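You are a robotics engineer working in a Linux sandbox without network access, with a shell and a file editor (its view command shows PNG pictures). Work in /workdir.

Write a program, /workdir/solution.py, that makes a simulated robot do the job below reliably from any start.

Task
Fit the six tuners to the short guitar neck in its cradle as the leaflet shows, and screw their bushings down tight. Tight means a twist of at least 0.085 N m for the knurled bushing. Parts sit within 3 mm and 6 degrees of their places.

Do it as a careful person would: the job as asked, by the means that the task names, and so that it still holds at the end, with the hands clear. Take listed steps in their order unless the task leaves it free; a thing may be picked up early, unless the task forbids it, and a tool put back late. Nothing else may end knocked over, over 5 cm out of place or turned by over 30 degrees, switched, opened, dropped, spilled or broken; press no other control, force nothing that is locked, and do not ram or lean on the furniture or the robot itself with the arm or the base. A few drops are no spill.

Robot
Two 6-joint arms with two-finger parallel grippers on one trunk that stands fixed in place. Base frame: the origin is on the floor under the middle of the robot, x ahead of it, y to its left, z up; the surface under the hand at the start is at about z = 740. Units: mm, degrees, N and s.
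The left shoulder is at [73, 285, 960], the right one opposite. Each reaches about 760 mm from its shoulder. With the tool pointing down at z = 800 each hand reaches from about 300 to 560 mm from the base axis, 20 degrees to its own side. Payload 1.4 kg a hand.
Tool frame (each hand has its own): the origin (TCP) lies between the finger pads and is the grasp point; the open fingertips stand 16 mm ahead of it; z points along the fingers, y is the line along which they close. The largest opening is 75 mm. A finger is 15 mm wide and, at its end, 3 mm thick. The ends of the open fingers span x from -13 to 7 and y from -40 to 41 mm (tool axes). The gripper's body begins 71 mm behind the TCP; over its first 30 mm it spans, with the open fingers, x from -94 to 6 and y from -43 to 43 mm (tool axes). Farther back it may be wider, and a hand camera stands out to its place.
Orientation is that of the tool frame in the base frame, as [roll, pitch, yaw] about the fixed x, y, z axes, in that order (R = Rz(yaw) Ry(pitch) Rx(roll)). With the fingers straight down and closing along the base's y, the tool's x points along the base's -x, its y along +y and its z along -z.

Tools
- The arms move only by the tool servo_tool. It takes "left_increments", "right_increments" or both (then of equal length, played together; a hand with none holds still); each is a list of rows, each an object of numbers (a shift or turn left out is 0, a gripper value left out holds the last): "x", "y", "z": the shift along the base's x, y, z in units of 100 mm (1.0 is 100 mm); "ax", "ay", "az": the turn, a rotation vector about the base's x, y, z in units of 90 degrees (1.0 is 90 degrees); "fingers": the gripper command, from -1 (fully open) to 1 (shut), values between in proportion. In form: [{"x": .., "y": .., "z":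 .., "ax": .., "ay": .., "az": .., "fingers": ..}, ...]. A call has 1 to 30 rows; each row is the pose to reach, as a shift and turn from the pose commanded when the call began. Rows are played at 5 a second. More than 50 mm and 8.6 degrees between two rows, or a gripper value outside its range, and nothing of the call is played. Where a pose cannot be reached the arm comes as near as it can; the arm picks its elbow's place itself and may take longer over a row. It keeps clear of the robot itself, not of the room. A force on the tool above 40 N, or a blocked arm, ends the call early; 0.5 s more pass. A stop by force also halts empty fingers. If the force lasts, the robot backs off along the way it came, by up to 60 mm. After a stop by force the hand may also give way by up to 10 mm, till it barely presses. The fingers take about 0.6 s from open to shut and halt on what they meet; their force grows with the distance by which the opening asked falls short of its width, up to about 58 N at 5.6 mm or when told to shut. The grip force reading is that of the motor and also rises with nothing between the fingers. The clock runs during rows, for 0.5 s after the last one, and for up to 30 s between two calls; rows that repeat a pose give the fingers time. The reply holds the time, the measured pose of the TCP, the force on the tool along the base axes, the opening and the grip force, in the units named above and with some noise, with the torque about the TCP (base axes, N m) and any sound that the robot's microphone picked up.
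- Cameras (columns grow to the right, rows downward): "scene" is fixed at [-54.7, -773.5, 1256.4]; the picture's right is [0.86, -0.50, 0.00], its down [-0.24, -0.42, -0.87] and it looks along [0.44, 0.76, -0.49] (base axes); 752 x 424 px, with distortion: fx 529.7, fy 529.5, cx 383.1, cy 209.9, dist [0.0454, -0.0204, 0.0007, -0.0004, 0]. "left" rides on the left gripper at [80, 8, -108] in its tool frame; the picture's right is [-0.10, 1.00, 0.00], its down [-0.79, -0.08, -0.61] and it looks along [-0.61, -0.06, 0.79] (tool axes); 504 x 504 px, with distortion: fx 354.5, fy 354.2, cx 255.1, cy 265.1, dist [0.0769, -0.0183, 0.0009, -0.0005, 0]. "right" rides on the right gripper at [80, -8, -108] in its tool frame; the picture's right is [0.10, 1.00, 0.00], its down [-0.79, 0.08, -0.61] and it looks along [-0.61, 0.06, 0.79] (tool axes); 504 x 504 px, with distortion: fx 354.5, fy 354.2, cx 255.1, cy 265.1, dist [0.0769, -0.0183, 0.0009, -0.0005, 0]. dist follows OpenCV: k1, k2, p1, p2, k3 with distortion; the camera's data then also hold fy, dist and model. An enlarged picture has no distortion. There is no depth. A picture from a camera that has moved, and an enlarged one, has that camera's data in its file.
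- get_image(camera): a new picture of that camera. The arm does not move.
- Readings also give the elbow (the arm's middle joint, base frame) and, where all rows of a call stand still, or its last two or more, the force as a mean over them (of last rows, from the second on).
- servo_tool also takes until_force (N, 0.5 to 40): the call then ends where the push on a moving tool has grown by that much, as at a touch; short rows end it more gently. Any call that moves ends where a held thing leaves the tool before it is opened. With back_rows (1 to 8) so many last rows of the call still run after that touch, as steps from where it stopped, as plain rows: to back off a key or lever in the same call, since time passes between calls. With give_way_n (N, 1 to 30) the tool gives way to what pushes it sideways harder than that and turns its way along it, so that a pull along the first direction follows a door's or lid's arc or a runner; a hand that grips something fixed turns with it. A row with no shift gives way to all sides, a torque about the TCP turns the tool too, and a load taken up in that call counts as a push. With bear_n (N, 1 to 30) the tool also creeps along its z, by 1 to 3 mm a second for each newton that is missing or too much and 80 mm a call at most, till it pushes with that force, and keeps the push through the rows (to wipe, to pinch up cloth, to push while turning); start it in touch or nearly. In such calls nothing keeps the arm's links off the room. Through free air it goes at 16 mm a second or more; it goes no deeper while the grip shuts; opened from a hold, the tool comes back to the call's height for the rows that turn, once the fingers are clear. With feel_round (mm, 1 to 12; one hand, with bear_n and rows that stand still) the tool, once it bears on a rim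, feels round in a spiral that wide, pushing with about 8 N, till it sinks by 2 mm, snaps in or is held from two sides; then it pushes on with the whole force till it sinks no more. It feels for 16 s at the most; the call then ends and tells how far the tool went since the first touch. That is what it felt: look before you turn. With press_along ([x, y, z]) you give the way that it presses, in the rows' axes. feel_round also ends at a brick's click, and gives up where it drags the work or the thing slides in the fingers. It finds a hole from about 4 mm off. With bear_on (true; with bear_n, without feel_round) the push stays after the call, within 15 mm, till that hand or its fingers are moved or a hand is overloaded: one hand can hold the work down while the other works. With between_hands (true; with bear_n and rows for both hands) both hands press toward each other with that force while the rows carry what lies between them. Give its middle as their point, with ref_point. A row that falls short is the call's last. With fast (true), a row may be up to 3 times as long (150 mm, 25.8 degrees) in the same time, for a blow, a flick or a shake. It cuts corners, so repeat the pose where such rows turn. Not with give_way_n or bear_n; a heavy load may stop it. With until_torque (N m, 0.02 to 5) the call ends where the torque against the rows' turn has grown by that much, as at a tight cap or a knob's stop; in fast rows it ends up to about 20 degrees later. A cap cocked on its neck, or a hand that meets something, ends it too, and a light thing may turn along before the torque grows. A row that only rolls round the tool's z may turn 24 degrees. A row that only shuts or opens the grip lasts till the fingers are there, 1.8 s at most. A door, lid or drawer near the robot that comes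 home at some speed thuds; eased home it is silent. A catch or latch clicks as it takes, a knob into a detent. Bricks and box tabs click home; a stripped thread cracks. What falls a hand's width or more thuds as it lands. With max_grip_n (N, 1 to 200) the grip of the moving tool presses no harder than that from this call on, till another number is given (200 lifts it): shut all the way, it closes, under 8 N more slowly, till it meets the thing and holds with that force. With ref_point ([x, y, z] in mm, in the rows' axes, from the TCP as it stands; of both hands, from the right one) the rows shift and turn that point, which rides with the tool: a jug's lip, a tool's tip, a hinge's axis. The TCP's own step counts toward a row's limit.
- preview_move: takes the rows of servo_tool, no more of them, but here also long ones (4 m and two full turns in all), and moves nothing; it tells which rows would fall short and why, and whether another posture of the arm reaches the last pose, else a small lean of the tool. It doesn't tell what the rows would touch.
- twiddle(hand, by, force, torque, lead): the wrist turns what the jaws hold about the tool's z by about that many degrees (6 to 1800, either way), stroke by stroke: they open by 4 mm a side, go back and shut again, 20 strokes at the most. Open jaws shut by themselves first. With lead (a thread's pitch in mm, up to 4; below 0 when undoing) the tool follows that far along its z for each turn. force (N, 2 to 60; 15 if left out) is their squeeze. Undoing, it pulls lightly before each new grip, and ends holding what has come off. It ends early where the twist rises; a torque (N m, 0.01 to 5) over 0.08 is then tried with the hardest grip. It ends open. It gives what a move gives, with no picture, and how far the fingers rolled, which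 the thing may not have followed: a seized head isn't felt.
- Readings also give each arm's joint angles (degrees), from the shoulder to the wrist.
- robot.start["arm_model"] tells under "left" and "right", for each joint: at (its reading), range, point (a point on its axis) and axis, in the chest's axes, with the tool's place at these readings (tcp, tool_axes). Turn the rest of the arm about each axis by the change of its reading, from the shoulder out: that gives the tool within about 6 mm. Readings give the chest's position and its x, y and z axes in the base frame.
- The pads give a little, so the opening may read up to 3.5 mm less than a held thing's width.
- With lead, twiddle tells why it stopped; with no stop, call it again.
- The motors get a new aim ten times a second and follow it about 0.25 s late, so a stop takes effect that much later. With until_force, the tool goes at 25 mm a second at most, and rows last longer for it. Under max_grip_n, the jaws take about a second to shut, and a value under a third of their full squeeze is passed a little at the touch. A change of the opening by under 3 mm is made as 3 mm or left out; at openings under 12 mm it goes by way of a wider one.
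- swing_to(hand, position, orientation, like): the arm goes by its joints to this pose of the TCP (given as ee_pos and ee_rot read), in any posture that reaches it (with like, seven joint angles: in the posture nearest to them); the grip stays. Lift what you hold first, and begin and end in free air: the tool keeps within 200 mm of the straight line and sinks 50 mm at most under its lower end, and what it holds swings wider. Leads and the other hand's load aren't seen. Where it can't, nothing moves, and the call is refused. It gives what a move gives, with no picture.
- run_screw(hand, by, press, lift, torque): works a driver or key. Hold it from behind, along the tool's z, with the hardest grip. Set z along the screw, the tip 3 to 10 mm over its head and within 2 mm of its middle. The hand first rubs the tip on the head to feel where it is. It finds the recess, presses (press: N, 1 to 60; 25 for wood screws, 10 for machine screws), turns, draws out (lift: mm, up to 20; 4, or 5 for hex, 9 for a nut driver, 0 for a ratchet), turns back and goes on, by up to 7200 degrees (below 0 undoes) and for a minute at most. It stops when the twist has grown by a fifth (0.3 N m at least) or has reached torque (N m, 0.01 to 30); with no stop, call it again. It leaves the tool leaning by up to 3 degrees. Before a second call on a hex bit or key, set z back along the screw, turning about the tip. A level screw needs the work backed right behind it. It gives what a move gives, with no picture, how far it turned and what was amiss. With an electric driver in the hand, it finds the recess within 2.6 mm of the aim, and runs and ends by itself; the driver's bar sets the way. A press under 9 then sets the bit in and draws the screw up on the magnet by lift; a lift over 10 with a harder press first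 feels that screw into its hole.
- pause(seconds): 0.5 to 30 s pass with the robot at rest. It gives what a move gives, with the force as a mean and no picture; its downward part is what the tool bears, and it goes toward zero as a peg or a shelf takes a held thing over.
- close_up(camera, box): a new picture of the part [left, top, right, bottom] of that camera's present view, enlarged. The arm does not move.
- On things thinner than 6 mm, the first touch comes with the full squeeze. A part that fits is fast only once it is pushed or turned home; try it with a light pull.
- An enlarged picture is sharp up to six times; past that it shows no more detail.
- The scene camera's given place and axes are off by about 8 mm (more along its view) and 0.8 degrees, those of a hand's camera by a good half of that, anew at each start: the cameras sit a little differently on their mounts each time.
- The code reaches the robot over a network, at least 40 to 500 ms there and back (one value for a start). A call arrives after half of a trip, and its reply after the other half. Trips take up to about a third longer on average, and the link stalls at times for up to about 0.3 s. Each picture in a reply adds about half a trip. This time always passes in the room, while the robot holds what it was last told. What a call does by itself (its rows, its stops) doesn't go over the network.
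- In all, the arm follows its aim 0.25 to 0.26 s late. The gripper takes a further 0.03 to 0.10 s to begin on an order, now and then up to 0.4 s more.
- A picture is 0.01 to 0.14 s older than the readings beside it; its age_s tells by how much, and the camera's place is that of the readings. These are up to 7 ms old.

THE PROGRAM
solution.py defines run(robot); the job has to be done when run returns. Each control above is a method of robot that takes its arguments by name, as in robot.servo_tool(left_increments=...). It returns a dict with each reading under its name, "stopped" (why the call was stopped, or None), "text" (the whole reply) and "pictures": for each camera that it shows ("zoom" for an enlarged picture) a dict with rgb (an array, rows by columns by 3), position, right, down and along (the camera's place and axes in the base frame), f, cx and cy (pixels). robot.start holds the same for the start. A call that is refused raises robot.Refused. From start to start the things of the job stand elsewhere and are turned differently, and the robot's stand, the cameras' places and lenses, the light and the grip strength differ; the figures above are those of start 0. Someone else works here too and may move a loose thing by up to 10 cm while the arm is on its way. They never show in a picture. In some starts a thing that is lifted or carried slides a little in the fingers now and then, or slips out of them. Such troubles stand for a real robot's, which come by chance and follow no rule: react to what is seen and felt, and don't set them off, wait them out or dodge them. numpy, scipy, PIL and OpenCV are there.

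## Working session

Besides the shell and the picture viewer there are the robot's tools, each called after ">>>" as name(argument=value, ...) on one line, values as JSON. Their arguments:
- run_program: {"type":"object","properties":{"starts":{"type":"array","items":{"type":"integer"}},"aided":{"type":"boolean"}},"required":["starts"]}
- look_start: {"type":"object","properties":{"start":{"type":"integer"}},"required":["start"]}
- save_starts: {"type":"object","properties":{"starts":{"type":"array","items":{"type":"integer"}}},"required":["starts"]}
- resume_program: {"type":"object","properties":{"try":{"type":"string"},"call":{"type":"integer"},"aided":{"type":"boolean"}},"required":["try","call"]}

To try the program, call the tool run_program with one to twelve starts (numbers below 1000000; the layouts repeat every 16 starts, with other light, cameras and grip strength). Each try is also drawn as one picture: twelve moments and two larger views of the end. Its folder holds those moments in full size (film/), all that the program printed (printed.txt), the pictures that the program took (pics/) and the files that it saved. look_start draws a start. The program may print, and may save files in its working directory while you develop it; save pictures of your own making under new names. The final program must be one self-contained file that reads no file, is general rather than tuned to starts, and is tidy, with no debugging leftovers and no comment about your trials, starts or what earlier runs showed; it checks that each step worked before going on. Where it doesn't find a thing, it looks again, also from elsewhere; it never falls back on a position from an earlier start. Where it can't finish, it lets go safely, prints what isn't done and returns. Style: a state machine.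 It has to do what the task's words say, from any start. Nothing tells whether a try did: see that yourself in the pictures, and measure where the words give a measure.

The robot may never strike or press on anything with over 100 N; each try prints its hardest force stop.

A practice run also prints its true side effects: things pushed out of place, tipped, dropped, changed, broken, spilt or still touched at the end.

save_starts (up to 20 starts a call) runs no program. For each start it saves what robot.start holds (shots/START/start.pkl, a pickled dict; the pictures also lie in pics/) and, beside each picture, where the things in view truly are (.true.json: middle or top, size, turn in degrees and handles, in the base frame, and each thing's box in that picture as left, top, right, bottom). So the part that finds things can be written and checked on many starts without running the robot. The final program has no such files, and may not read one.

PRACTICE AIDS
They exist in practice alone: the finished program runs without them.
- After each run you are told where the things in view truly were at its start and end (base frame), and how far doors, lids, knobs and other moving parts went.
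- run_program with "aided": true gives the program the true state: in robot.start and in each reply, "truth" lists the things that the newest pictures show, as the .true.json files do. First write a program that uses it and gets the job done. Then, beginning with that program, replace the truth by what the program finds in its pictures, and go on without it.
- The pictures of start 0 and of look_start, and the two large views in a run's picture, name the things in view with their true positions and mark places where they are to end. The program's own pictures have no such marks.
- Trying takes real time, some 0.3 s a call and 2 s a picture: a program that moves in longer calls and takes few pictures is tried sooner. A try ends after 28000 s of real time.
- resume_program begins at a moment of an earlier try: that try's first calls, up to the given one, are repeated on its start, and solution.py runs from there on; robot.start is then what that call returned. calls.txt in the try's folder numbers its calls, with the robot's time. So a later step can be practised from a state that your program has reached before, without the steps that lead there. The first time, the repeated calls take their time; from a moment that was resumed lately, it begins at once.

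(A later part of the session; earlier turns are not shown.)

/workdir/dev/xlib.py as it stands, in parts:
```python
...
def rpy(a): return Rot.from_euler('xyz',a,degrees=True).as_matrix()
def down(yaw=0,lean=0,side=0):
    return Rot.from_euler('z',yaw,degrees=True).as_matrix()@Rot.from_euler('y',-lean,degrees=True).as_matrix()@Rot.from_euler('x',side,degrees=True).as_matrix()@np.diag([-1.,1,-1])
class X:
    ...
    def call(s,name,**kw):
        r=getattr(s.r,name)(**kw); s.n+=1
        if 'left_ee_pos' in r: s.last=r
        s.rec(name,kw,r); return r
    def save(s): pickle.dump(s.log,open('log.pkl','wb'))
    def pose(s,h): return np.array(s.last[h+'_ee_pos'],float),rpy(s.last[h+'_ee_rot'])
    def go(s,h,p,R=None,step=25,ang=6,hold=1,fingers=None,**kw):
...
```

```bash
cd /workdir; python3 -c "
import cv2,glob,numpy as np
fs=sorted(glob.glob('runs/004_start2/pics/*right.png'))[1:]
ims=[cv2.imread(f) for f in fs]
z=cv2.imread('runs/004_start2/pics/086_zoom.png')
cv2.imwrite('tmp/a.png',np.vstack([np.hstack(ims[0:3]),np.hstack([ims[8],ims[11],z])]))
"
python3 - <<'EOF'
import pickle,numpy as np
from scipy.spatial.transform import Rotation as Rot
np.set_printoptions(precision=3,suppress=True,linewidth=150)
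for s in (0,1,2,7):
  d=pickle.load(open(f'/workdir/shots/{s}/start.pkl','rb'))
  for h in ('left','right'):
    m=d['arm_model'][h]
    # bring to the zero pose q=(0,0,0,90,90,90,0)
    q0=np.array([0,0,0,90,90,90,0.]); P=np.array(m['point']);A=np.array(m['axis']); t=np.array(m['tcp']);T=np.array(m['tool_axes']).T
    for j in range(7):
        if j==2: continue
        R=Rot.from_rotvec(A[j]*(q0[j]-m['at'][j]),degrees=True).as_matrix(); c=P[j].copy()
        P[j+1:]=(P[j+1:]-c)@R.T+c; A[j+1:]=A[j+1:]@R.T; t=R@(t-c)+c; T=R@T
    print(s,h,P[[0,1,3,4,5,6]].round(1).tolist(),t.round(1)); 
    if s==0: print(A,T)
EOF
```

```text
0 left [[60.0, 300.0, -40.9], [80.0, 300.0, 0.0], [79.9, 300.0, 264.0], [325.0, 300.0, 324.0], [364.5, 300.0, 250.0], [324.9, 300.0, 214.8]] [281.  300.   83.7]
[[ 0.  0. -1.]
 [-0.  1.  0.]
 [ 0.  0.  0.]
 [-0.  1. -0.]
 [-0.  1.  0.]
 [ 1.  0.  0.]
 [-0.  0.  1.]] [[-1. -0.  0.]
 [-0.  1. -0.]
 [-0.  0. -1.]]
0 right [[60.0, -300.0, -40.9], [80.0, -300.0, 0.0], [80.0, -300.0, 264.0], [325.0, -300.0, 324.0], [364.5, -300.0, 250.1], [325.0, -300.0, 214.7]] [ 281.  -300.    83.7]
[[ 0.  0.  1.]
 [-0.  1.  0.]
 [ 0.  0.  0.]
 [-0.  1. -0.]
 [-0.  1.  0.]
 [-1. -0. -0.]
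 [ 0. -0. -1.]] [[-1. -0.  0.]
 [ 0.  1. -0.]
 [-0.  0. -1.]]
1 left [[60.0, 300.0, -40.9], [80.0, 299.9, 0.0], [80.0, 299.9, 264.0], [325.1, 299.9, 324.0], [364.5, 300.0, 250.0], [325.0, 299.9, 214.7]] [281.  300.   83.7]
1 right [[60.0, -300.0, -40.9], [80.0, -300.0, 0.0], [80.0, -300.0, 264.0], [325.0, -299.9, 324.0], [364.5, -300.0, 250.0], [325.1, -300.0, 214.7]] [ 281.  -299.9   83.7]
2 left [[60.0, 300.0, -40.9], [80.0, 300.0, -0.0], [80.0, 299.9, 264.0], [325.0, 300.0, 324.0], [364.5, 300.0, 250.0], [325.0, 300.0, 214.7]] [281.  300.   83.7]
2 right [[60.0, -300.0, -40.9], [80.0, -300.0, 0.0], [80.0, -300.0, 264.0], [325.0, -300.0, 324.0], [364.5, -300.0, 250.1], [325.0, -300.0, 214.7]] [ 281.1 -300.    83.8]
7 left [[60.0, 300.0, -40.9], [79.9, 300.0, 0.0], [80.0, 300.0, 264.0], [325.0, 300.0, 324.0], [364.5, 300.0, 250.0], [325.0, 300.0, 214.7]] [281.  300.   83.7]
7 right [[60.0, -300.0, -40.9], [80.0, -300.0, -0.0], [80.0, -300.0, 264.0], [325.0, -300.0, 324.0], [364.5, -300.0, 250.0], [325.0, -300.0, 214.7]] [ 281.  -300.    83.7]
```

View /workdir/tmp/a.png

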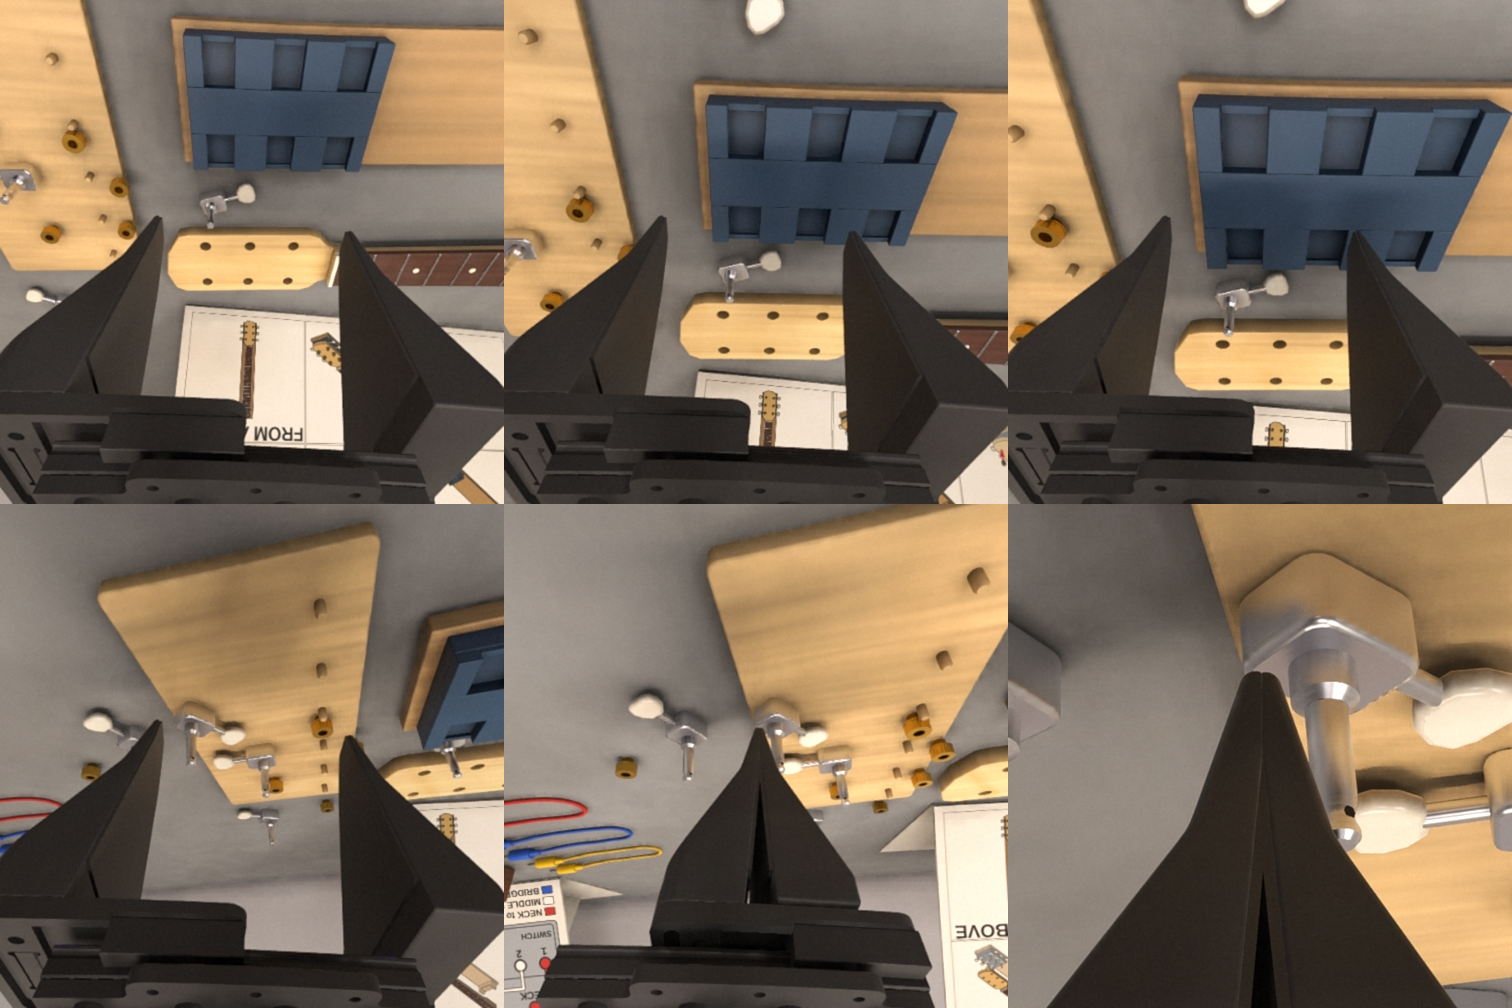

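```bash
cd /workdir; cat > dev/kin.py <<'EOF'
import numpy as np
from scipy.spatial.transform import Rotation as Rot
def rx(a): c,s=np.cos(np.radians(a)),np.sin(np.radians(a)); return np.array([[1,0,0],[0,c,-s],[0,s,c]])
def ry(a): c,s=np.cos(np.radians(a)),np.sin(np.radians(a)); return np.array([[c,0,s],[0,1,0],[-s,0,c]])
def rz(a): c,s=np.cos(np.radians(a)),np.sin(np.radians(a)); return np.array([[c,-s,0],[s,c,0],[0,0,1]])
DOWN=np.diag([-1.,1,-1])
BASE={'left':np.array([60,300,960.]),'right':np.array([60,-300,960.])}
LO=np.array([-148,-88,2,-88,-88,-118.]); HI=np.array([148,118,175,88,88,118.])
def from_reading(h,q):
    s=1 if h=='right' else -1
    return np.array([s*q[0],q[1],q[3],q[4],s*(q[5]-90),s*q[6]])
def frames(h,q):
    """joint origins, axes, tcp, R"""
    R=rz(q[0]); P=[BASE[h]]; A=[np.array([0,0,1.])]
    p=BASE[h]+R@[20,0,0]; P.append(p); A.append(R[:,1]); R=R@ry(q[1])
    p=p+R@[0,0,264]; P.append(p); A.append(R[:,1]); R=R@ry(q[2]-90)
    p=p+R@[245,0,60]; P.append(p); A.append(R[:,1]); R=R@ry(q[3]-90)
    p=p+R@[0,0,-74]; P.append(p); A.append(-R[:,0]); R=R@rx(-q[4])
    P.append(p); A.append(-R[:,2]); R=R@rz(-q[5])@DOWN
    return np.array(P),np.array(A),p+R@[44,0,166.3],R
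def fk(h,q): return frames(h,q)[2:]
def ik(h,p,R):
    W=np.asarray(p)-R@[44,0,166.3]-BASE[h]
    q1=np.degrees(np.arctan2(W[1],W[0]))
    M=rz(-q1)@R@DOWN   # = ry(t) rx(-q5) rz(-q6)
    t=np.degrees(np.arctan2(M[0,2],M[2,2])); q5=np.degrees(np.arcsin(M[1,2])); q6=-np.degrees(np.arctan2(M[1,0],M[1,1]))
    u=np.hypot(W[0],W[1])-20+74*np.sin(np.radians(t)); v=W[2]+74*np.cos(np.radians(t))
    L=np.hypot(245,60); c=(u*u+v*v-264**2-L*L)/(2*264*L)
    if abs(c)>1: return None
    b=np.arccos(c); q2=np.degrees(np.arctan2(u,v)-np.arctan2(L*np.sin(b),264+L*np.cos(b)))
    q3=np.degrees(b+np.arctan2(60,245))
    return np.array([q1,q2,q3,t+180-q2-q3,q5,q6])
EOF
python3 - <<'EOF'
import sys; sys.path.insert(0,'/workdir/dev')
from kin import *; from xlib import rpy
import pickle
np.set_printoptions(precision=2,suppress=True,linewidth=170)
L=pickle.load(open('/workdir/runs/004_start2/log.pkl','rb'))
for e in L[:49]:
    r=e['r']; h='right'
    q=from_reading(h,r[h+'_joint angles']); p,R=fk(h,q)
    qi=ik(h,r[h+'_ee_pos'],rpy(r[h+'_ee_rot'])); qc=ik(h,*e['cmd'][h])
    print(e['n'],p-r[h+'_ee_pos'],'q',qi,'err',qi-qc)
h='left'; q=from_reading(h,r[h+'_joint angles']); print(q,ik(h,r[h+'_ee_pos'],rpy(r[h+'_ee_rot'])))
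h='right'; r=L[62]['r'];q=from_reading(h,r[h+'_joint angles']); print(q,ik(h,r[h+'_ee_pos'],rpy(r[h+'_ee_rot'])))
EOF
```

```text
0 [-0.16 -0.01 -0.14] q [-33.76   4.78 103.29  71.88   0.44 -33.26] err [0. 0. 0. 0. 0. 0.]
1 [-0.32 -0.25 -0.09] q [-33.76   4.78 103.29  71.88   0.44 -33.26] err [0. 0. 0. 0. 0. 0.]
2 [-0.1  -0.13  0.3 ] q [27.42 38.16 71.46 69.79 -0.26 27.02] err [-0.09  0.24 -0.73 -0.09 -0.26 -0.49]
3 [-0.08 -0.04  0.36] q [27.41 38.15 71.51 69.85 -0.31 27.01] err [-0.05 -0.01 -0.31 -0.17 -0.31 -0.45]
4 [-0.08 -0.27 -0.16] q [27.33 38.15 71.43 69.92 -0.31 27.03] err [-0.06 -0.23 -0.02 -0.25 -0.31 -0.36]
5 [0.18 0.46 0.2 ] q [27.35 38.41 71.09 70.   -0.31 27.05] err [ 0.02 -0.19  0.02 -0.32 -0.31 -0.28]
6 [-0.02  0.23  0.07] q [27.27 38.47 71.01 70.02 -0.31 27.07] err [-0.   -0.36  0.32 -0.45 -0.31 -0.2 ]
7 [-0.48  0.07 -0.01] q [27.28 39.05 70.06 70.54 -0.27 27.08] err [ 0.13 -0.25  0.13 -0.24 -0.27 -0.07]
8 [ 0.23  0.1  -0.09] q [27.11 39.55 69.07 70.89 -0.31 27.01] err [ 0.08 -0.21 -0.08 -0.2  -0.31 -0.02]
9 [ 0.17 -0.03  0.07] q [27.01 39.97 68.57 70.97 -0.31 27.01] err [ 0.1  -0.26  0.21 -0.44 -0.31  0.1 ]
10 [0.07 0.27 0.07] q [26.96 39.95 68.6  70.95 -0.31 27.06] err [-0.01 -0.05 -0.15 -0.29 -0.31  0.09]
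11 [-0.17 -0.12  0.18] q [27.02 39.92 69.   70.94 -0.27 27.02] err [-0.01  0.16 -0.15 -0.15 -0.27 -0.01]
12 [-0.07 -0.04  0.18] q [27.02 39.89 69.04 70.93 -0.27 27.02] err [-0.07  0.37 -0.5  -0.   -0.27 -0.07]
13 [ 0.19  0.25 -0.04] q [27.09 39.74 69.69 70.88 -0.27 27.09] err [-0.06  0.44 -0.23  0.1  -0.27 -0.06]
14 [-0.02  0.28  0.09] q [27.19 39.35 70.44 70.88 -0.23 27.09] err [-0.08  0.51 -0.25  0.4  -0.23 -0.18]
15 [0.26 0.12 0.26] q [27.29 38.76 71.33 70.53 -0.32 27.09] err [-0.1   0.38 -0.12  0.36 -0.32 -0.3 ]
16 [ 0.3  -0.13  0.31] q [27.46 38.23 72.03 70.41 -0.23 27.16] err [-0.05  0.3  -0.17  0.53 -0.23 -0.35]
17 [ 0.26 -0.14  0.4 ] q [27.56 37.74 73.13 69.8  -0.23 27.26] err [-0.07  0.26  0.2   0.21 -0.23 -0.38]
18 [ 0.14 -0.32  0.11] q [27.57 37.9  72.32 69.87 -0.27 27.27] err [-0.06 -0.14  0.32 -0.09 -0.27 -0.36]
19 [-0.31 -0.13  0.11] q [27.61 37.97 72.2  69.91 -0.27 27.31] err [-0.14 -0.19  0.4  -0.12 -0.27 -0.44]
20 [0.21 0.03 0.04] q [27.72 37.94 72.25 69.89 -0.27 27.42] err [-0.14 -0.34  0.64 -0.22 -0.27 -0.44]
21 [-0.14  0.2   0.08] q [27.75 38.16 71.84 69.96 -0.31 27.45] err [-0.23 -0.25  0.43 -0.23 -0.31 -0.53]
22 [ 0.29  0.09 -0.13] q [27.9  38.35 71.46 69.92 -0.31 27.6 ] err [-0.31 -0.29  0.45 -0.43 -0.31 -0.61]
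23 [-0.    0.01 -0.29] q [28.3  38.72 71.01 70.   -0.31 27.9 ] err [-0.15 -0.17  0.4  -0.51 -0.31 -0.55]
24 [-0.22  0.31  0.24] q [28.57 38.95 70.67 70.01 -0.26 28.17] err [-0.11 -0.18  0.47 -0.66 -0.26 -0.51]
25 [-0.22  0.21  0.24] q [28.58 38.97 70.65 70.02 -0.26 28.18] err [ 0.02 -0.04  0.24 -0.57 -0.26 -0.38]
26 [-0.26  0.15  0.23] q [28.48 38.89 70.71 70.04 -0.26 28.18] err [ 0.04 -0.    0.11 -0.47 -0.26 -0.26]
27 [-0.36 -0.31 -0.39] q [28.33 38.86 70.9  70.1  -0.26 28.23] err [-0.    0.1   0.09 -0.33 -0.26 -0.1 ]
28 [ 0.08 -0.07  0.2 ] q [28.24 38.66 71.3  69.9  -0.26 28.14] err [ 0.02  0.02  0.29 -0.45 -0.26 -0.08]
29 [-0.04 -0.23  0.  ] q [27.94 38.69 71.21 69.96 -0.26 28.14] err [-0.04  0.29 -0.2  -0.23 -0.26  0.16]
30 [ 0.25 -0.38 -0.26] q [27.67 38.29 72.06 69.96 -0.28 28.17] err [-0.08  0.12  0.26 -0.07 -0.28  0.42]
31 [-0.17  0.02 -0.38] q [27.41 38.13 72.21 69.88 -0.23 28.01] err [-0.11  0.2   0.02 -0.   -0.23  0.49]
32 [-0.26  0.04 -0.23] q [27.09 37.87 72.78 69.88 -0.28 27.69] err [-0.19  0.18  0.21  0.15 -0.28  0.41]
33 [-0.06  0.25  0.3 ] q [27.39 37.94 72.61 69.9  -0.23 27.69] err [-0.12  0.04  0.6  -0.19 -0.23  0.18]
34 [0.12 0.09 0.04] q [27.33 37.89 72.42 69.91 -0.23 27.63] err [-0.18  0.02  0.59 -0.39 -0.23  0.12]
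35 [-0.09 -0.13  0.42] q [27.42 37.9  71.98 69.98 -0.27 27.72] err [-0.09  0.06  0.34 -0.54 -0.27  0.21]
36 [-0.17 -0.23  0.29] q [27.45 37.97 71.85 70.18 -0.22 27.75] err [-0.07  0.14  0.4  -0.55 -0.22  0.23]
37 [ 0.08  0.04 -0.03] q [27.41 37.86 71.66 70.57 -0.27 27.71] err [-0.1   0.08  0.58 -0.58 -0.27  0.2 ]
38 [ 0.25 -0.25  0.17] q [27.48 37.99 70.9  71.11 -0.22 27.68] err [-0.03  0.26  0.21 -0.47 -0.22  0.17]
39 [ 0.28 -0.19 -0.05] q [27.46 37.96 70.6  71.52 -0.27 27.66] err [-0.05  0.27  0.3  -0.48 -0.27  0.15]
40 [-0.02  0.41 -0.05] q [27.38 37.85 70.76 71.38 -0.22 27.68] err [-0.13  0.14  0.27 -0.41 -0.22  0.17]
41 [-0.23 -0.   -0.22] q [27.4  37.93 70.7  71.46 -0.27 27.7 ] err [-0.11  0.2   0.   -0.12 -0.27  0.19]
42 [-0.13 -0.   -0.22] q [27.4  37.91 70.73 71.44 -0.27 27.7 ] err [-0.11  0.15 -0.15  0.08 -0.27  0.19]
43 [-0.16 -0.09  0.32] q [27.41 37.86 71.07 71.38 -0.27 27.71] err [-0.1   0.09 -0.01  0.23 -0.27  0.2 ]
44 [-0.12 -0.01  0.27] q [27.36 37.87 71.46 71.2  -0.28 27.66] err [-0.15  0.05  0.01  0.48 -0.28  0.15]
45 [-0.26 -0.17 -0.12] q [27.38 37.88 71.5  70.93 -0.27 27.68] err [-0.14  0.   -0.32  0.63 -0.27  0.16]
46 [ 0.22  0.23 -0.11] q [27.36 37.94 71.84 70.53 -0.27 27.66] err [-0.15  0.01 -0.35  0.65 -0.27  0.15]
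47 [-0.11  0.22 -0.33] q [27.44 37.9  72.33 70.07 -0.27 27.64] err [-0.07 -0.09 -0.22  0.61 -0.27  0.13]
48 [ 0.14 -0.07 -0.33] q [27.39 37.88 72.37 70.06 -0.27 27.69] err [-0.12 -0.11 -0.18  0.6  -0.27  0.18]
[ 6.4  3.1 97.4 79.5 -0.1  6.2] [ 6.4   3.03 97.49 79.47 -0.1   6.2 ]Traceback (most recent call last):
  File "<stdin>", line 12, in <module>
KeyError: 'right_joint angles'
```

```bash
cd /workdir; cat >> dev/xlib.py <<'EOF'
from kin import *
def feasible(h,p,R,m=2):
    q=ik(h,p,R)
    return q is not None and np.all(q>LO+m) and np.all(q<HI-m) and q[2]>24
def goq(s,h,q,hold=1,fingers=None,step=30,ang=7,**kw):
    p0,R0=s.cmd[h]; q0=ik(h,p0,R0); q=np.array(q,float)
    n=1
    while True:
        ps=[fk(h,q0+(q-q0)*i/n) for i in range(n+1)]
        if all(np.linalg.norm(a[0]-b[0])<step and Rot.from_matrix(a[1]@b[1].T).magnitude()<np.radians(ang) for a,b in zip(ps,ps[1:])): break
        n+=1
    if n+hold>30:
        goq(s,h,(q+q0)/2,0,fingers,step,ang,**kw); return goq(s,h,q,hold,fingers,step,ang,**kw)
    rows=[]
    for p,R in ps[1:]+[ps[-1]]*hold:
        d=(p-p0)/100; a=Rot.from_matrix(R@R0.T).as_rotvec(degrees=True)/90
        row={k:float(v) for k,v in zip(('x','y','z','ax','ay','az'),[*d,*a])}
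        if fingers is not None: row['fingers']=fingers
        rows.append(row)
    s.cmd[h]=ps[-1]
    r=s.call('servo_tool',**{h+'_increments':rows},**kw)
    first=r['text'].split('clock')[0].strip()
    if r['stopped'] or first: print(s.n,'stopped',r['stopped'],'|',first)
    if r['stopped']: s.cmd[h]=s.pose(h)
    return r
X.goq=goq
CAM={'left':(np.array([80,8,-108.]),np.array([[-0.10,1,0],[-0.79,-0.08,-0.61],[-0.61,-0.06,0.79]]).T),'right':(np.array([80,-8,-108.]),np.array([[0.10,1,0],[-0.79,0.08,-0.61],[-0.61,0.06,0.79]]).T)}
def view(h,target,dist,yaw,lean,side=0,ang=18):
    R=down(yaw,lean,side); d=R@np.array([-np.sin(np.radians(ang)),0,np.cos(np.radians(ang))])
    return np.array(target)-d*dist-R@CAM[h][0],R
def zoom(s,h,target,size):
    p,R=s.pose(h); c=CAM[h][1].T@(R.T@(np.array(target)-p)-CAM[h][0]); u=255+354*c[:2]/c[2]; w=354*size/c[2]/2
    u=np.clip(u,w,504-w)
    return s.call('close_up',camera=h,box=[int(u[0]-w),int(u[1]-w),int(u[0]+w),int(u[1]+w)])
X.zoom=zoom
EOF
cat > solution.py <<'EOF'
import sys,os,time
sys.path.insert(0,'/workdir/dev')
from xlib import *
def run(robot):
    x=X(robot); rng=np.random.default_rng(1)
    t0=time.time()
    x.go('left',[300,330,1000],down(0))
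    for h in ('right','left'):
        k=0
        while k<(26 if h=='right' else 10):
            tg=np.array([317+rng.uniform(0,60),-110,765]); 
            p,R=view(h,tg,rng.uniform(170,300),rng.uniform(-70,100) if h=='right' else rng.uniform(-120,20),rng.uniform(-10,30),rng.uniform(-25,25),rng.uniform(12,22))
            if not feasible(h,p,R) or p[2]<840 or p[0]>450 or (p+R@CAM[h][0])[0]<190: continue
            q=ik(h,p,R); q0=ik(h,*x.cmd[h])
            if min(fk(h,q0+(q-q0)*t)[0][2] for t in np.linspace(0,1,20))<830: continue
            x.goq(h,q); x.call('get_image',camera=h); k+=1
            if k in (3,7):
                for j in range(6):
                    for sg in (1,-1):
                        if h=='left' or k==7 and j not in (0,4,5): continue
                        d=np.zeros(6); d[j]=2.5*sg
                        x.goq(h,q+d,hold=0); x.goq(h,q); x.call('get_image',camera=h)
        if h=='right':
            x.goq(h,ik(h,*view(h,[317,-110,765],190,0,0,0,12))); x.call('get_image',camera=h)
            x.zoom(h,[317,-110,765],150)
            r=x.call('swing_to',hand=h,position=[300,-400,950],orientation=[180,0,180]); print(r['text']); x.cmd[h]=(np.array([300,-400,950.]),down(0))
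    print('real',time.time()-t0)
    x.save()
EOF
```

```text
(no output)
```

>>> run_program(starts=[0])

```text
start 0: the program ran to its end; ended at 158 s after 131 calls; force stops 0; side effects: none; picture: runs/005_start0/film.png
truly, at the start (base frame, mm): short guitar neck middle [472.0, 124.0, 753.0], turned -88.0 degrees; sealed tuner middle [332.0, -445.0, 760.0], turned -9.0 degrees; sealed tuner middle [625.0, -275.0, 760.0], turned -54.0 degrees; sealed tuner middle [337.0, -310.0, 769.0], turned 180.0 degrees; sealed tuner middle [397.0, -320.0, 769.0], turned -163.0 degrees; sealed tuner middle [207.0, -170.0, 760.0], turned -8.0 degrees; sealed tuner middle [526.0, -226.0, 760.0], turned -2.0 degrees; knurled bushing middle [215.0, -1.0, 746.0], turned -2.0 degrees; knurled bushing middle [347.0, -204.0, 746.0], turned 155.0 degrees; knurled bushing middle [331.0, -257.0, 755.0], turned -41.0 degrees; knurled bushing middle [396.0, -188.0, 746.0], turned -160.0 degrees; knurled bushing middle [525.0, -289.0, 746.0], turned -42.0 degrees; tuner board middle [357.0, -285.0, 749.0], turned -90.0 degrees; neck cradle middle [317.0, 120.0, 765.0], turned -90.0 degrees; red patch lead middle [439.0, -567.0, 743.0]; tuner leaflet middle [663.0, -21.0, 873.0], turned -93.0 degrees
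truly, at the end (base frame, mm): short guitar neck middle [472.0, 124.0, 753.0], turned -88.0 degrees; sealed tuner middle [332.0, -445.0, 760.0], turned -9.0 degrees; sealed tuner middle [625.0, -275.0, 760.0], turned -54.0 degrees; sealed tuner middle [337.0, -310.0, 769.0], turned 180.0 degrees; sealed tuner middle [397.0, -320.0, 769.0], turned -163.0 degrees; sealed tuner middle [207.0, -170.0, 760.0], turned -8.0 degrees; sealed tuner middle [526.0, -226.0, 760.0], turned -2.0 degrees; knurled bushing middle [215.0, -1.0, 746.0], turned -2.0 degrees; knurled bushing middle [178.0, -236.0, 746.0], turned 95.0 degrees; knurled bushing middle [347.0, -204.0, 746.0], turned 155.0 degrees; knurled bushing middle [331.0, -257.0, 755.0], turned -41.0 degrees; knurled bushing middle [396.0, -188.0, 746.0], turned -160.0 degrees; knurled bushing middle [525.0, -289.0, 746.0], turned -42.0 degrees; neck cradle middle [317.0, 120.0, 765.0], turned -90.0 degrees; tuner board middle [357.0, -285.0, 749.0], turned -90.0 degrees; red patch lead middle [439.0, -567.0, 743.0]
clock: 129.6
left_ee_pos: [299.7, 332.1, 1000.0]
left_ee_rot: [179.8, 0.1, -179.8]
left_wrist_force: [0.1, -0.2, 0.4]
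left_wrist_torque: [0.02, 0.01, 0.03]
left_gripper_width: 75.0
left_grip_force: 0.0
left_joint angles: [-6.4, 2.9, 0.0, 97.0, 79.9, 90.2, -6.2]
left_elbow: [93.0, 304.1, 1224.1]
right_ee_pos: [303.5, -400.7, 949.2]
right_ee_rot: [-179.4, 0.6, 178.3]
right_wrist_force: [3.8, -1.3, 1.9]
right_wrist_torque: [-0.02, -0.03, 0.0]
right_gripper_width: 75.0
right_grip_force: 0.1
right_joint angles: [-19.3, 6.9, 0.0, 104.2, 68.2, 90.4, -17.6]
right_elbow: [109.0, -316.9, 1221.8]
chest position: [0.0, 0.2, 960.2]
chest axes: [[1.0, -0.0001, 0.0], [0.0001, 1.0, 0.0], [0.0, 0.0, 1.0]]
real 115.11490797996521
```

```bash
cd /workdir; cat > dev/mont.py <<'EOF'
import sys,cv2,numpy as np,os
def mont(ims,cols,out='/workdir/tmp/a.png',scale=1.0,labels=None):
    ims=[cv2.imread(i) if isinstance(i,str) else i for i in ims]
    H=max(i.shape[0] for i in ims); W=max(i.shape[1] for i in ims)
    o=[]
    for k,i in enumerate(ims):
        if i.ndim==2: i=cv2.cvtColor(i,cv2.COLOR_GRAY2BGR)
        c=np.zeros((H,W,3),np.uint8); c[:i.shape[0],:i.shape[1]]=i
        if scale!=1: c=cv2.resize(c,None,fx=scale,fy=scale,interpolation=cv2.INTER_AREA if scale<1 else cv2.INTER_CUBIC)
        if labels: cv2.putText(c,str(labels[k]),(3,14),0,0.45,(0,0,255),1,cv2.LINE_AA)
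        o.append(c)
    while len(o)%cols: o.append(np.zeros_like(o[0]))
    cv2.imwrite(out,np.vstack([np.hstack(o[i:i+cols]) for i in range(0,len(o),cols)]))
if __name__=='__main__':
    fs=sys.argv[3:]; mont(fs,int(sys.argv[1]),scale=float(sys.argv[2]),labels=[os.path.basename(f)[:-4] for f in fs])
EOF
ls runs/005_start0/pics/*.png | wc -l; python3 dev/mont.py 6 0.5 $(ls runs/005_start0/pics/*.png | grep -v scene | awk 'NR<6 || NR>17' | awk 'NR<10 || NR>15'|head -36); cp runs/005_start0/pics/*zoom.png tmp/b.png; python3 -c "
import cv2; cv2.imwrite('tmp/b.png',cv2.resize(cv2.imread('tmp/b.png'),None,fx=2,fy=2,interpolation=cv2.INTER_CUBIC))"
```

```text
59
```

View /workdir/tmp/a.png

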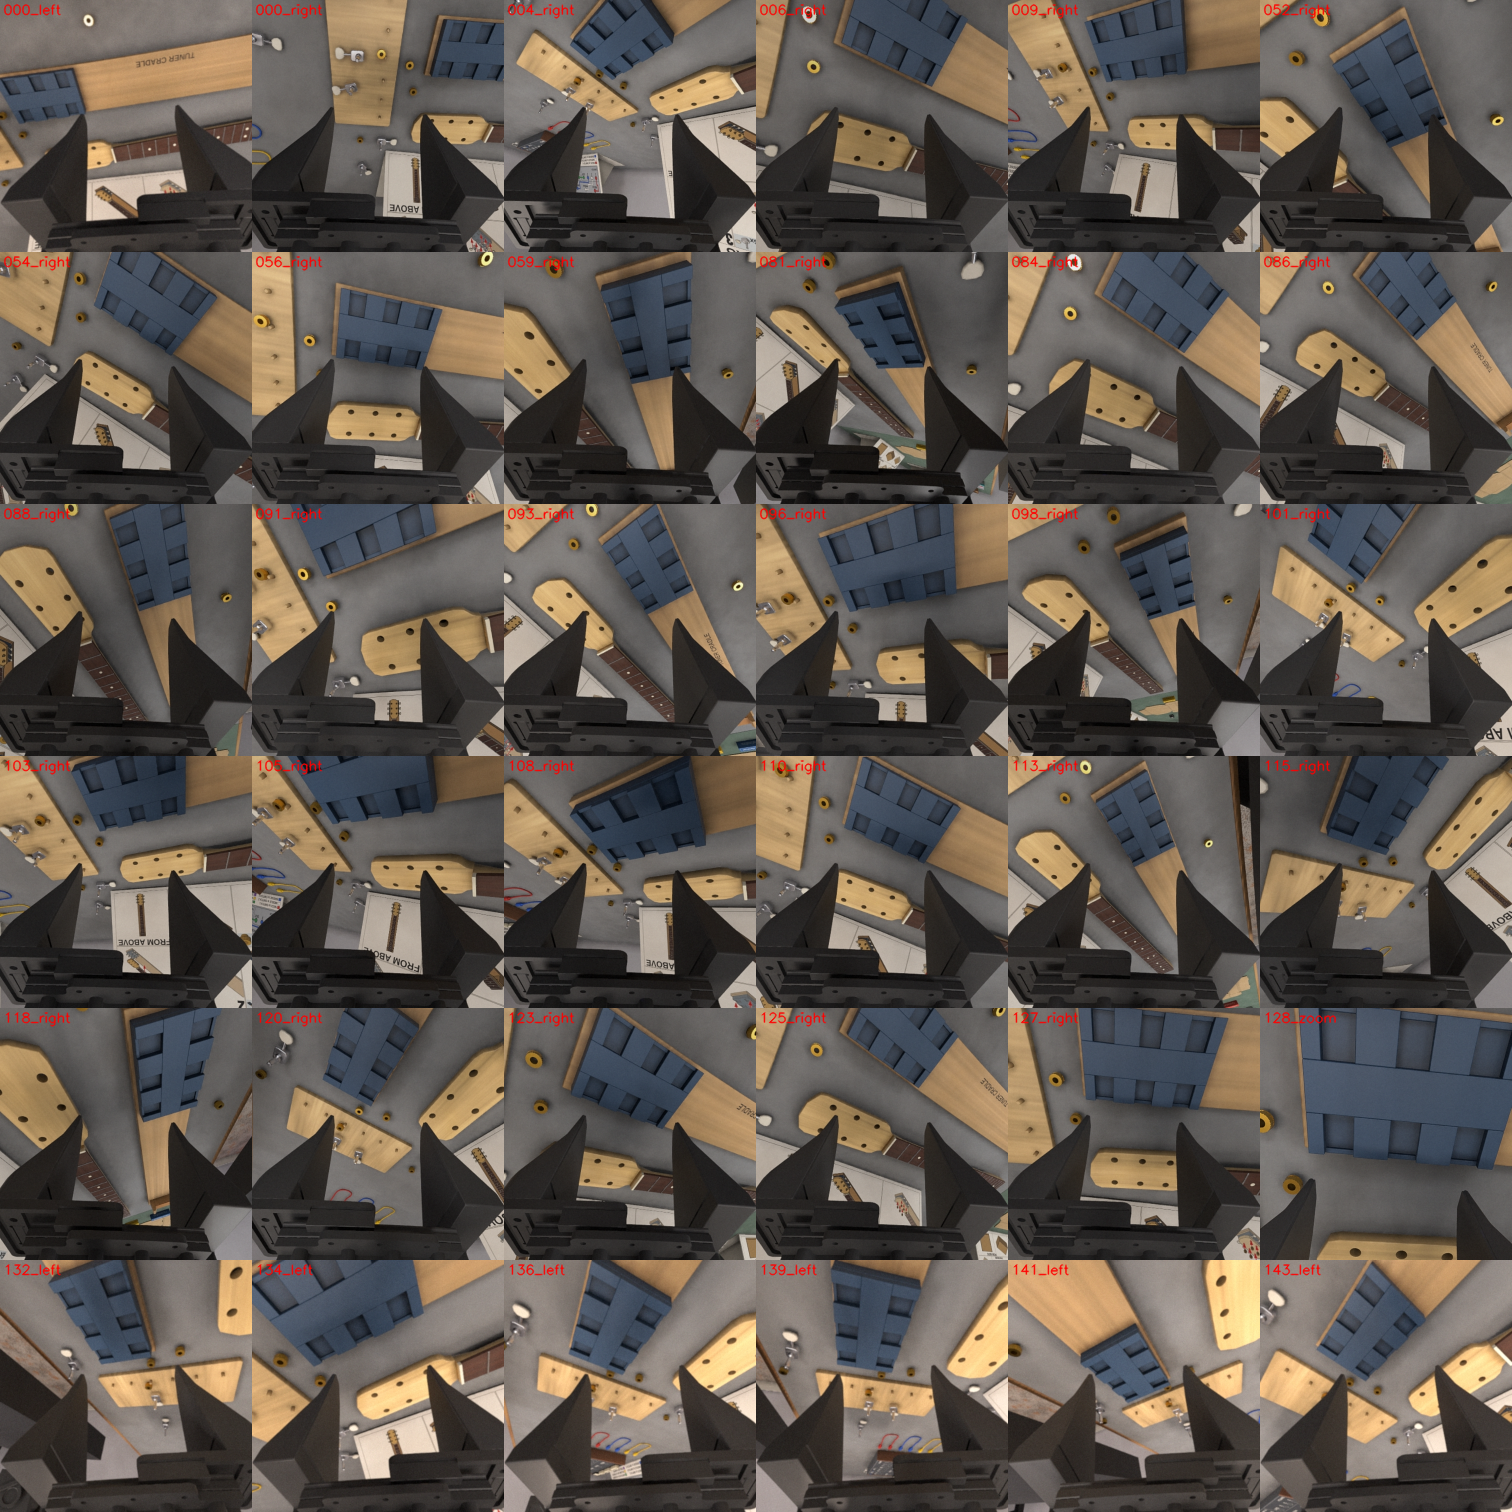

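View /workdir/tmp/b.png

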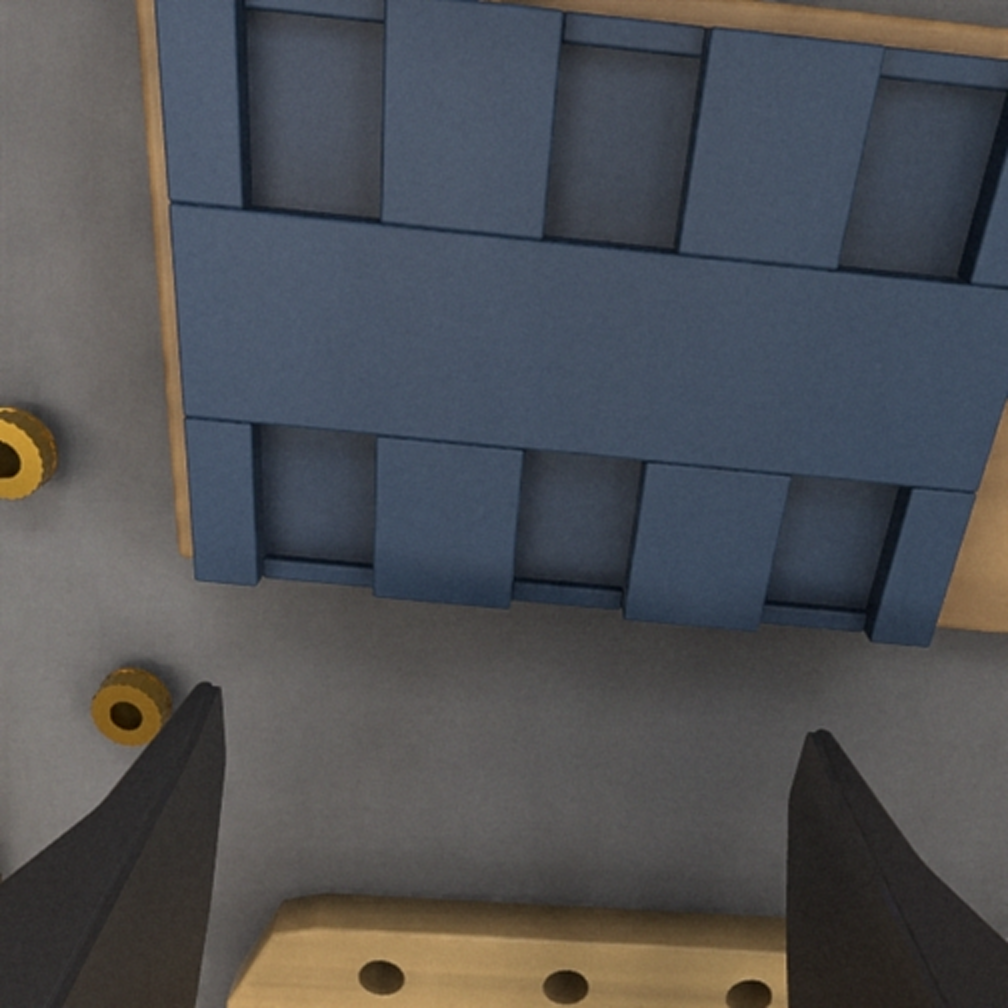

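```bash
cd /workdir; cat > dev/data.py <<'EOF'
import pickle,glob,os,json,cv2,numpy as np
from kin import *
from xlib import rpy
def load(run):
    """pictures of a run with readings"""
    L=pickle.load(open(run+'/log.pkl','rb'))
    fs=sorted(glob.glob(run+'/pics/*.png'),key=lambda f:int(os.path.basename(f).split('_')[0])); fs=[f for f in fs if not os.path.basename(f).startswith('000')]
    out=[]; last=None; hist={'left':[],'right':[]}
    for e in L:
        if 'left_ee_pos' in e['r']:
            last=e['r']
            for h in hist: hist[h].append(ik(h,last[h+'_ee_pos'],rpy(last[h+'_ee_rot'])))
        if e['name'] in('get_image','close_up'):
            f=fs[len(out)]; h=e['kw']['camera']; c=list(e['r']['pics'].values())[0]
            d=dict(f=f,h=h,c=c,name=os.path.basename(f)[:-4],K=np.array([c['f'],c.get('fy',c['f']),c['cx'],c['cy']]),dist=np.array(c.get('dist',[0]*5),float),Rc=np.array([c['right'],c['down'],c['along']]).T,pc=np.array(c['position']),r=last,kw=e['kw'])
            if h!='scene':
                d['p']=np.array(last[h+'_ee_pos']); d['R']=rpy(last[h+'_ee_rot']); d['q']=hist[h][-1]; d['hist']=np.array(hist[h]); d['qc']=ik(h,*e['cmd'][h])
            out.append(d)
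    return out
def project(X,Rc,pc,K,dist):
    c=(X-pc)@Rc; x=c[...,0]/c[...,2]; y=c[...,1]/c[...,2]; r=x*x+y*y; k=1+dist[0]*r+dist[1]*r*r
    return np.stack([K[0]*(x*k+2*dist[2]*x*y+dist[3]*(r+2*x*x))+K[2],K[1]*(y*k+dist[2]*(r+2*y*y)+2*dist[3]*x*y)+K[3]],-1)
def norm(uv,K,dist):
    return cv2.undistortPointsIter(np.array(uv,float).reshape(-1,1,2),np.array([[K[0],0,K[2]],[0,K[1],K[3]],[0,0,1]]),dist,None,None,(3,30,1e-9)).reshape(-1,2)
EOF
cat > dev/sfm1.py <<'EOF'
import sys; sys.path.insert(0,'/workdir/dev')
from data import *
np.set_printoptions(precision=2,suppress=True,linewidth=170)
D=[d for d in load('/workdir/runs/005_start0') if 'zoom' not in d['name']]
for h in('left','right'):
    ims=np.array([cv2.imread(d['f']) for d in D if d['h']==h])
    mx=np.percentile(ims.max(-1),90,axis=0)
    m=(mx<(75 if h=='right' else 105)); m[:200]=0; m[410:]=1
    m=cv2.dilate(cv2.morphologyEx(m.astype(np.uint8),cv2.MORPH_CLOSE,np.ones((15,15))),np.ones((13,13)))
    cv2.imwrite(f'/workdir/tmp/mask_{h}.png',m*255)
    d=[d for d in D if d['h']==h]
    print(h,np.mean([e['R'].T@(e['pc']-e['p']) for e in d],0),np.std([e['R'].T@(e['pc']-e['p']) for e in d],0)); print(np.mean([e['R'].T@e['Rc'] for e in d],0).T.round(4).tolist())
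sift=cv2.SIFT_create(contrastThreshold=0.012)
F=[]
for d in D:
    im=cv2.imread(d['f'],0); m=255-cv2.imread(f'/workdir/tmp/mask_{d["h"]}.png',0)
    k,de=sift.detectAndCompute(im,m); de=np.sqrt(de/de.sum(1,keepdims=True)); F.append((np.array([a.pt for a in k])-0.25,de))
print([len(f[0]) for f in F])
M={}
bf=cv2.BFMatcher()
for i in range(len(D)):
    for j in range(i):
        ms=[a for a,b in bf.knnMatch(F[i][1],F[j][1],k=2) if a.distance<0.8*b.distance]
        M[i,j]=np.array([(a.queryIdx,a.trainIdx) for a in ms]).reshape(-1,2)
pickle.dump((D,[f[0] for f in F],M),open('/workdir/tmp/sfm1.pkl','wb'))
print(np.array([[len(M[i,j]) if j<i else 0 for j in range(20,32)] for i in range(20,32)]))
EOF
python3 dev/sfm1.py; python3 dev/mont.py 2 0.5 tmp/mask_*.png
```

```text
left [  80.15    7.72 -108.32] [0.48 0.37 0.36]
[[-0.0971, 0.9953, -0.0007], [-0.7861, -0.0771, -0.6132], [-0.6104, -0.059, 0.7899]]
right [  79.38   -7.73 -108.24] [0.36 0.54 0.26]
[[0.0992, 0.9951, -0.0004], [-0.7862, 0.0781, -0.613], [-0.61, 0.0611, 0.7901]]
[841, 398, 683, 722, 742, 695, 714, 737, 706, 735, 661, 718, 705, 704, 701, 442, 667, 435, 462, 429, 424, 392, 434, 426, 460, 737, 492, 625, 509, 472, 657, 597, 607, 575, 792, 763, 702, 656, 676, 701, 507, 626, 551, 568, 523, 715, 749, 732, 817, 629, 613, 714, 719, 600, 823]
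[[  0   0   0   0   0   0   0   0   0   0   0   0]
 [140   0   0   0   0   0   0   0   0   0   0   0]
 [168 137   0   0   0   0   0   0   0   0   0   0]
 [145 145 165   0   0   0   0   0   0   0   0   0]
 [154 145 171 164   0   0   0   0   0   0   0   0]
 [ 49  46  42  46  35   0   0   0   0   0   0   0]
 [ 42  40  64  60  65  35   0   0   0   0   0   0]
 [ 59  50  64  62  70  42 124   0   0   0   0   0]
 [ 63  79  86  71  70  38  92  82   0   0   0   0]
 [ 26  35  21  23  30  19  37  39  37   0   0   0]
 [ 57  58  57  49  62  50  67 115  99  78   0   0]
 [ 35  34  28  49  31  24  35  41  36  58  34   0]]
```

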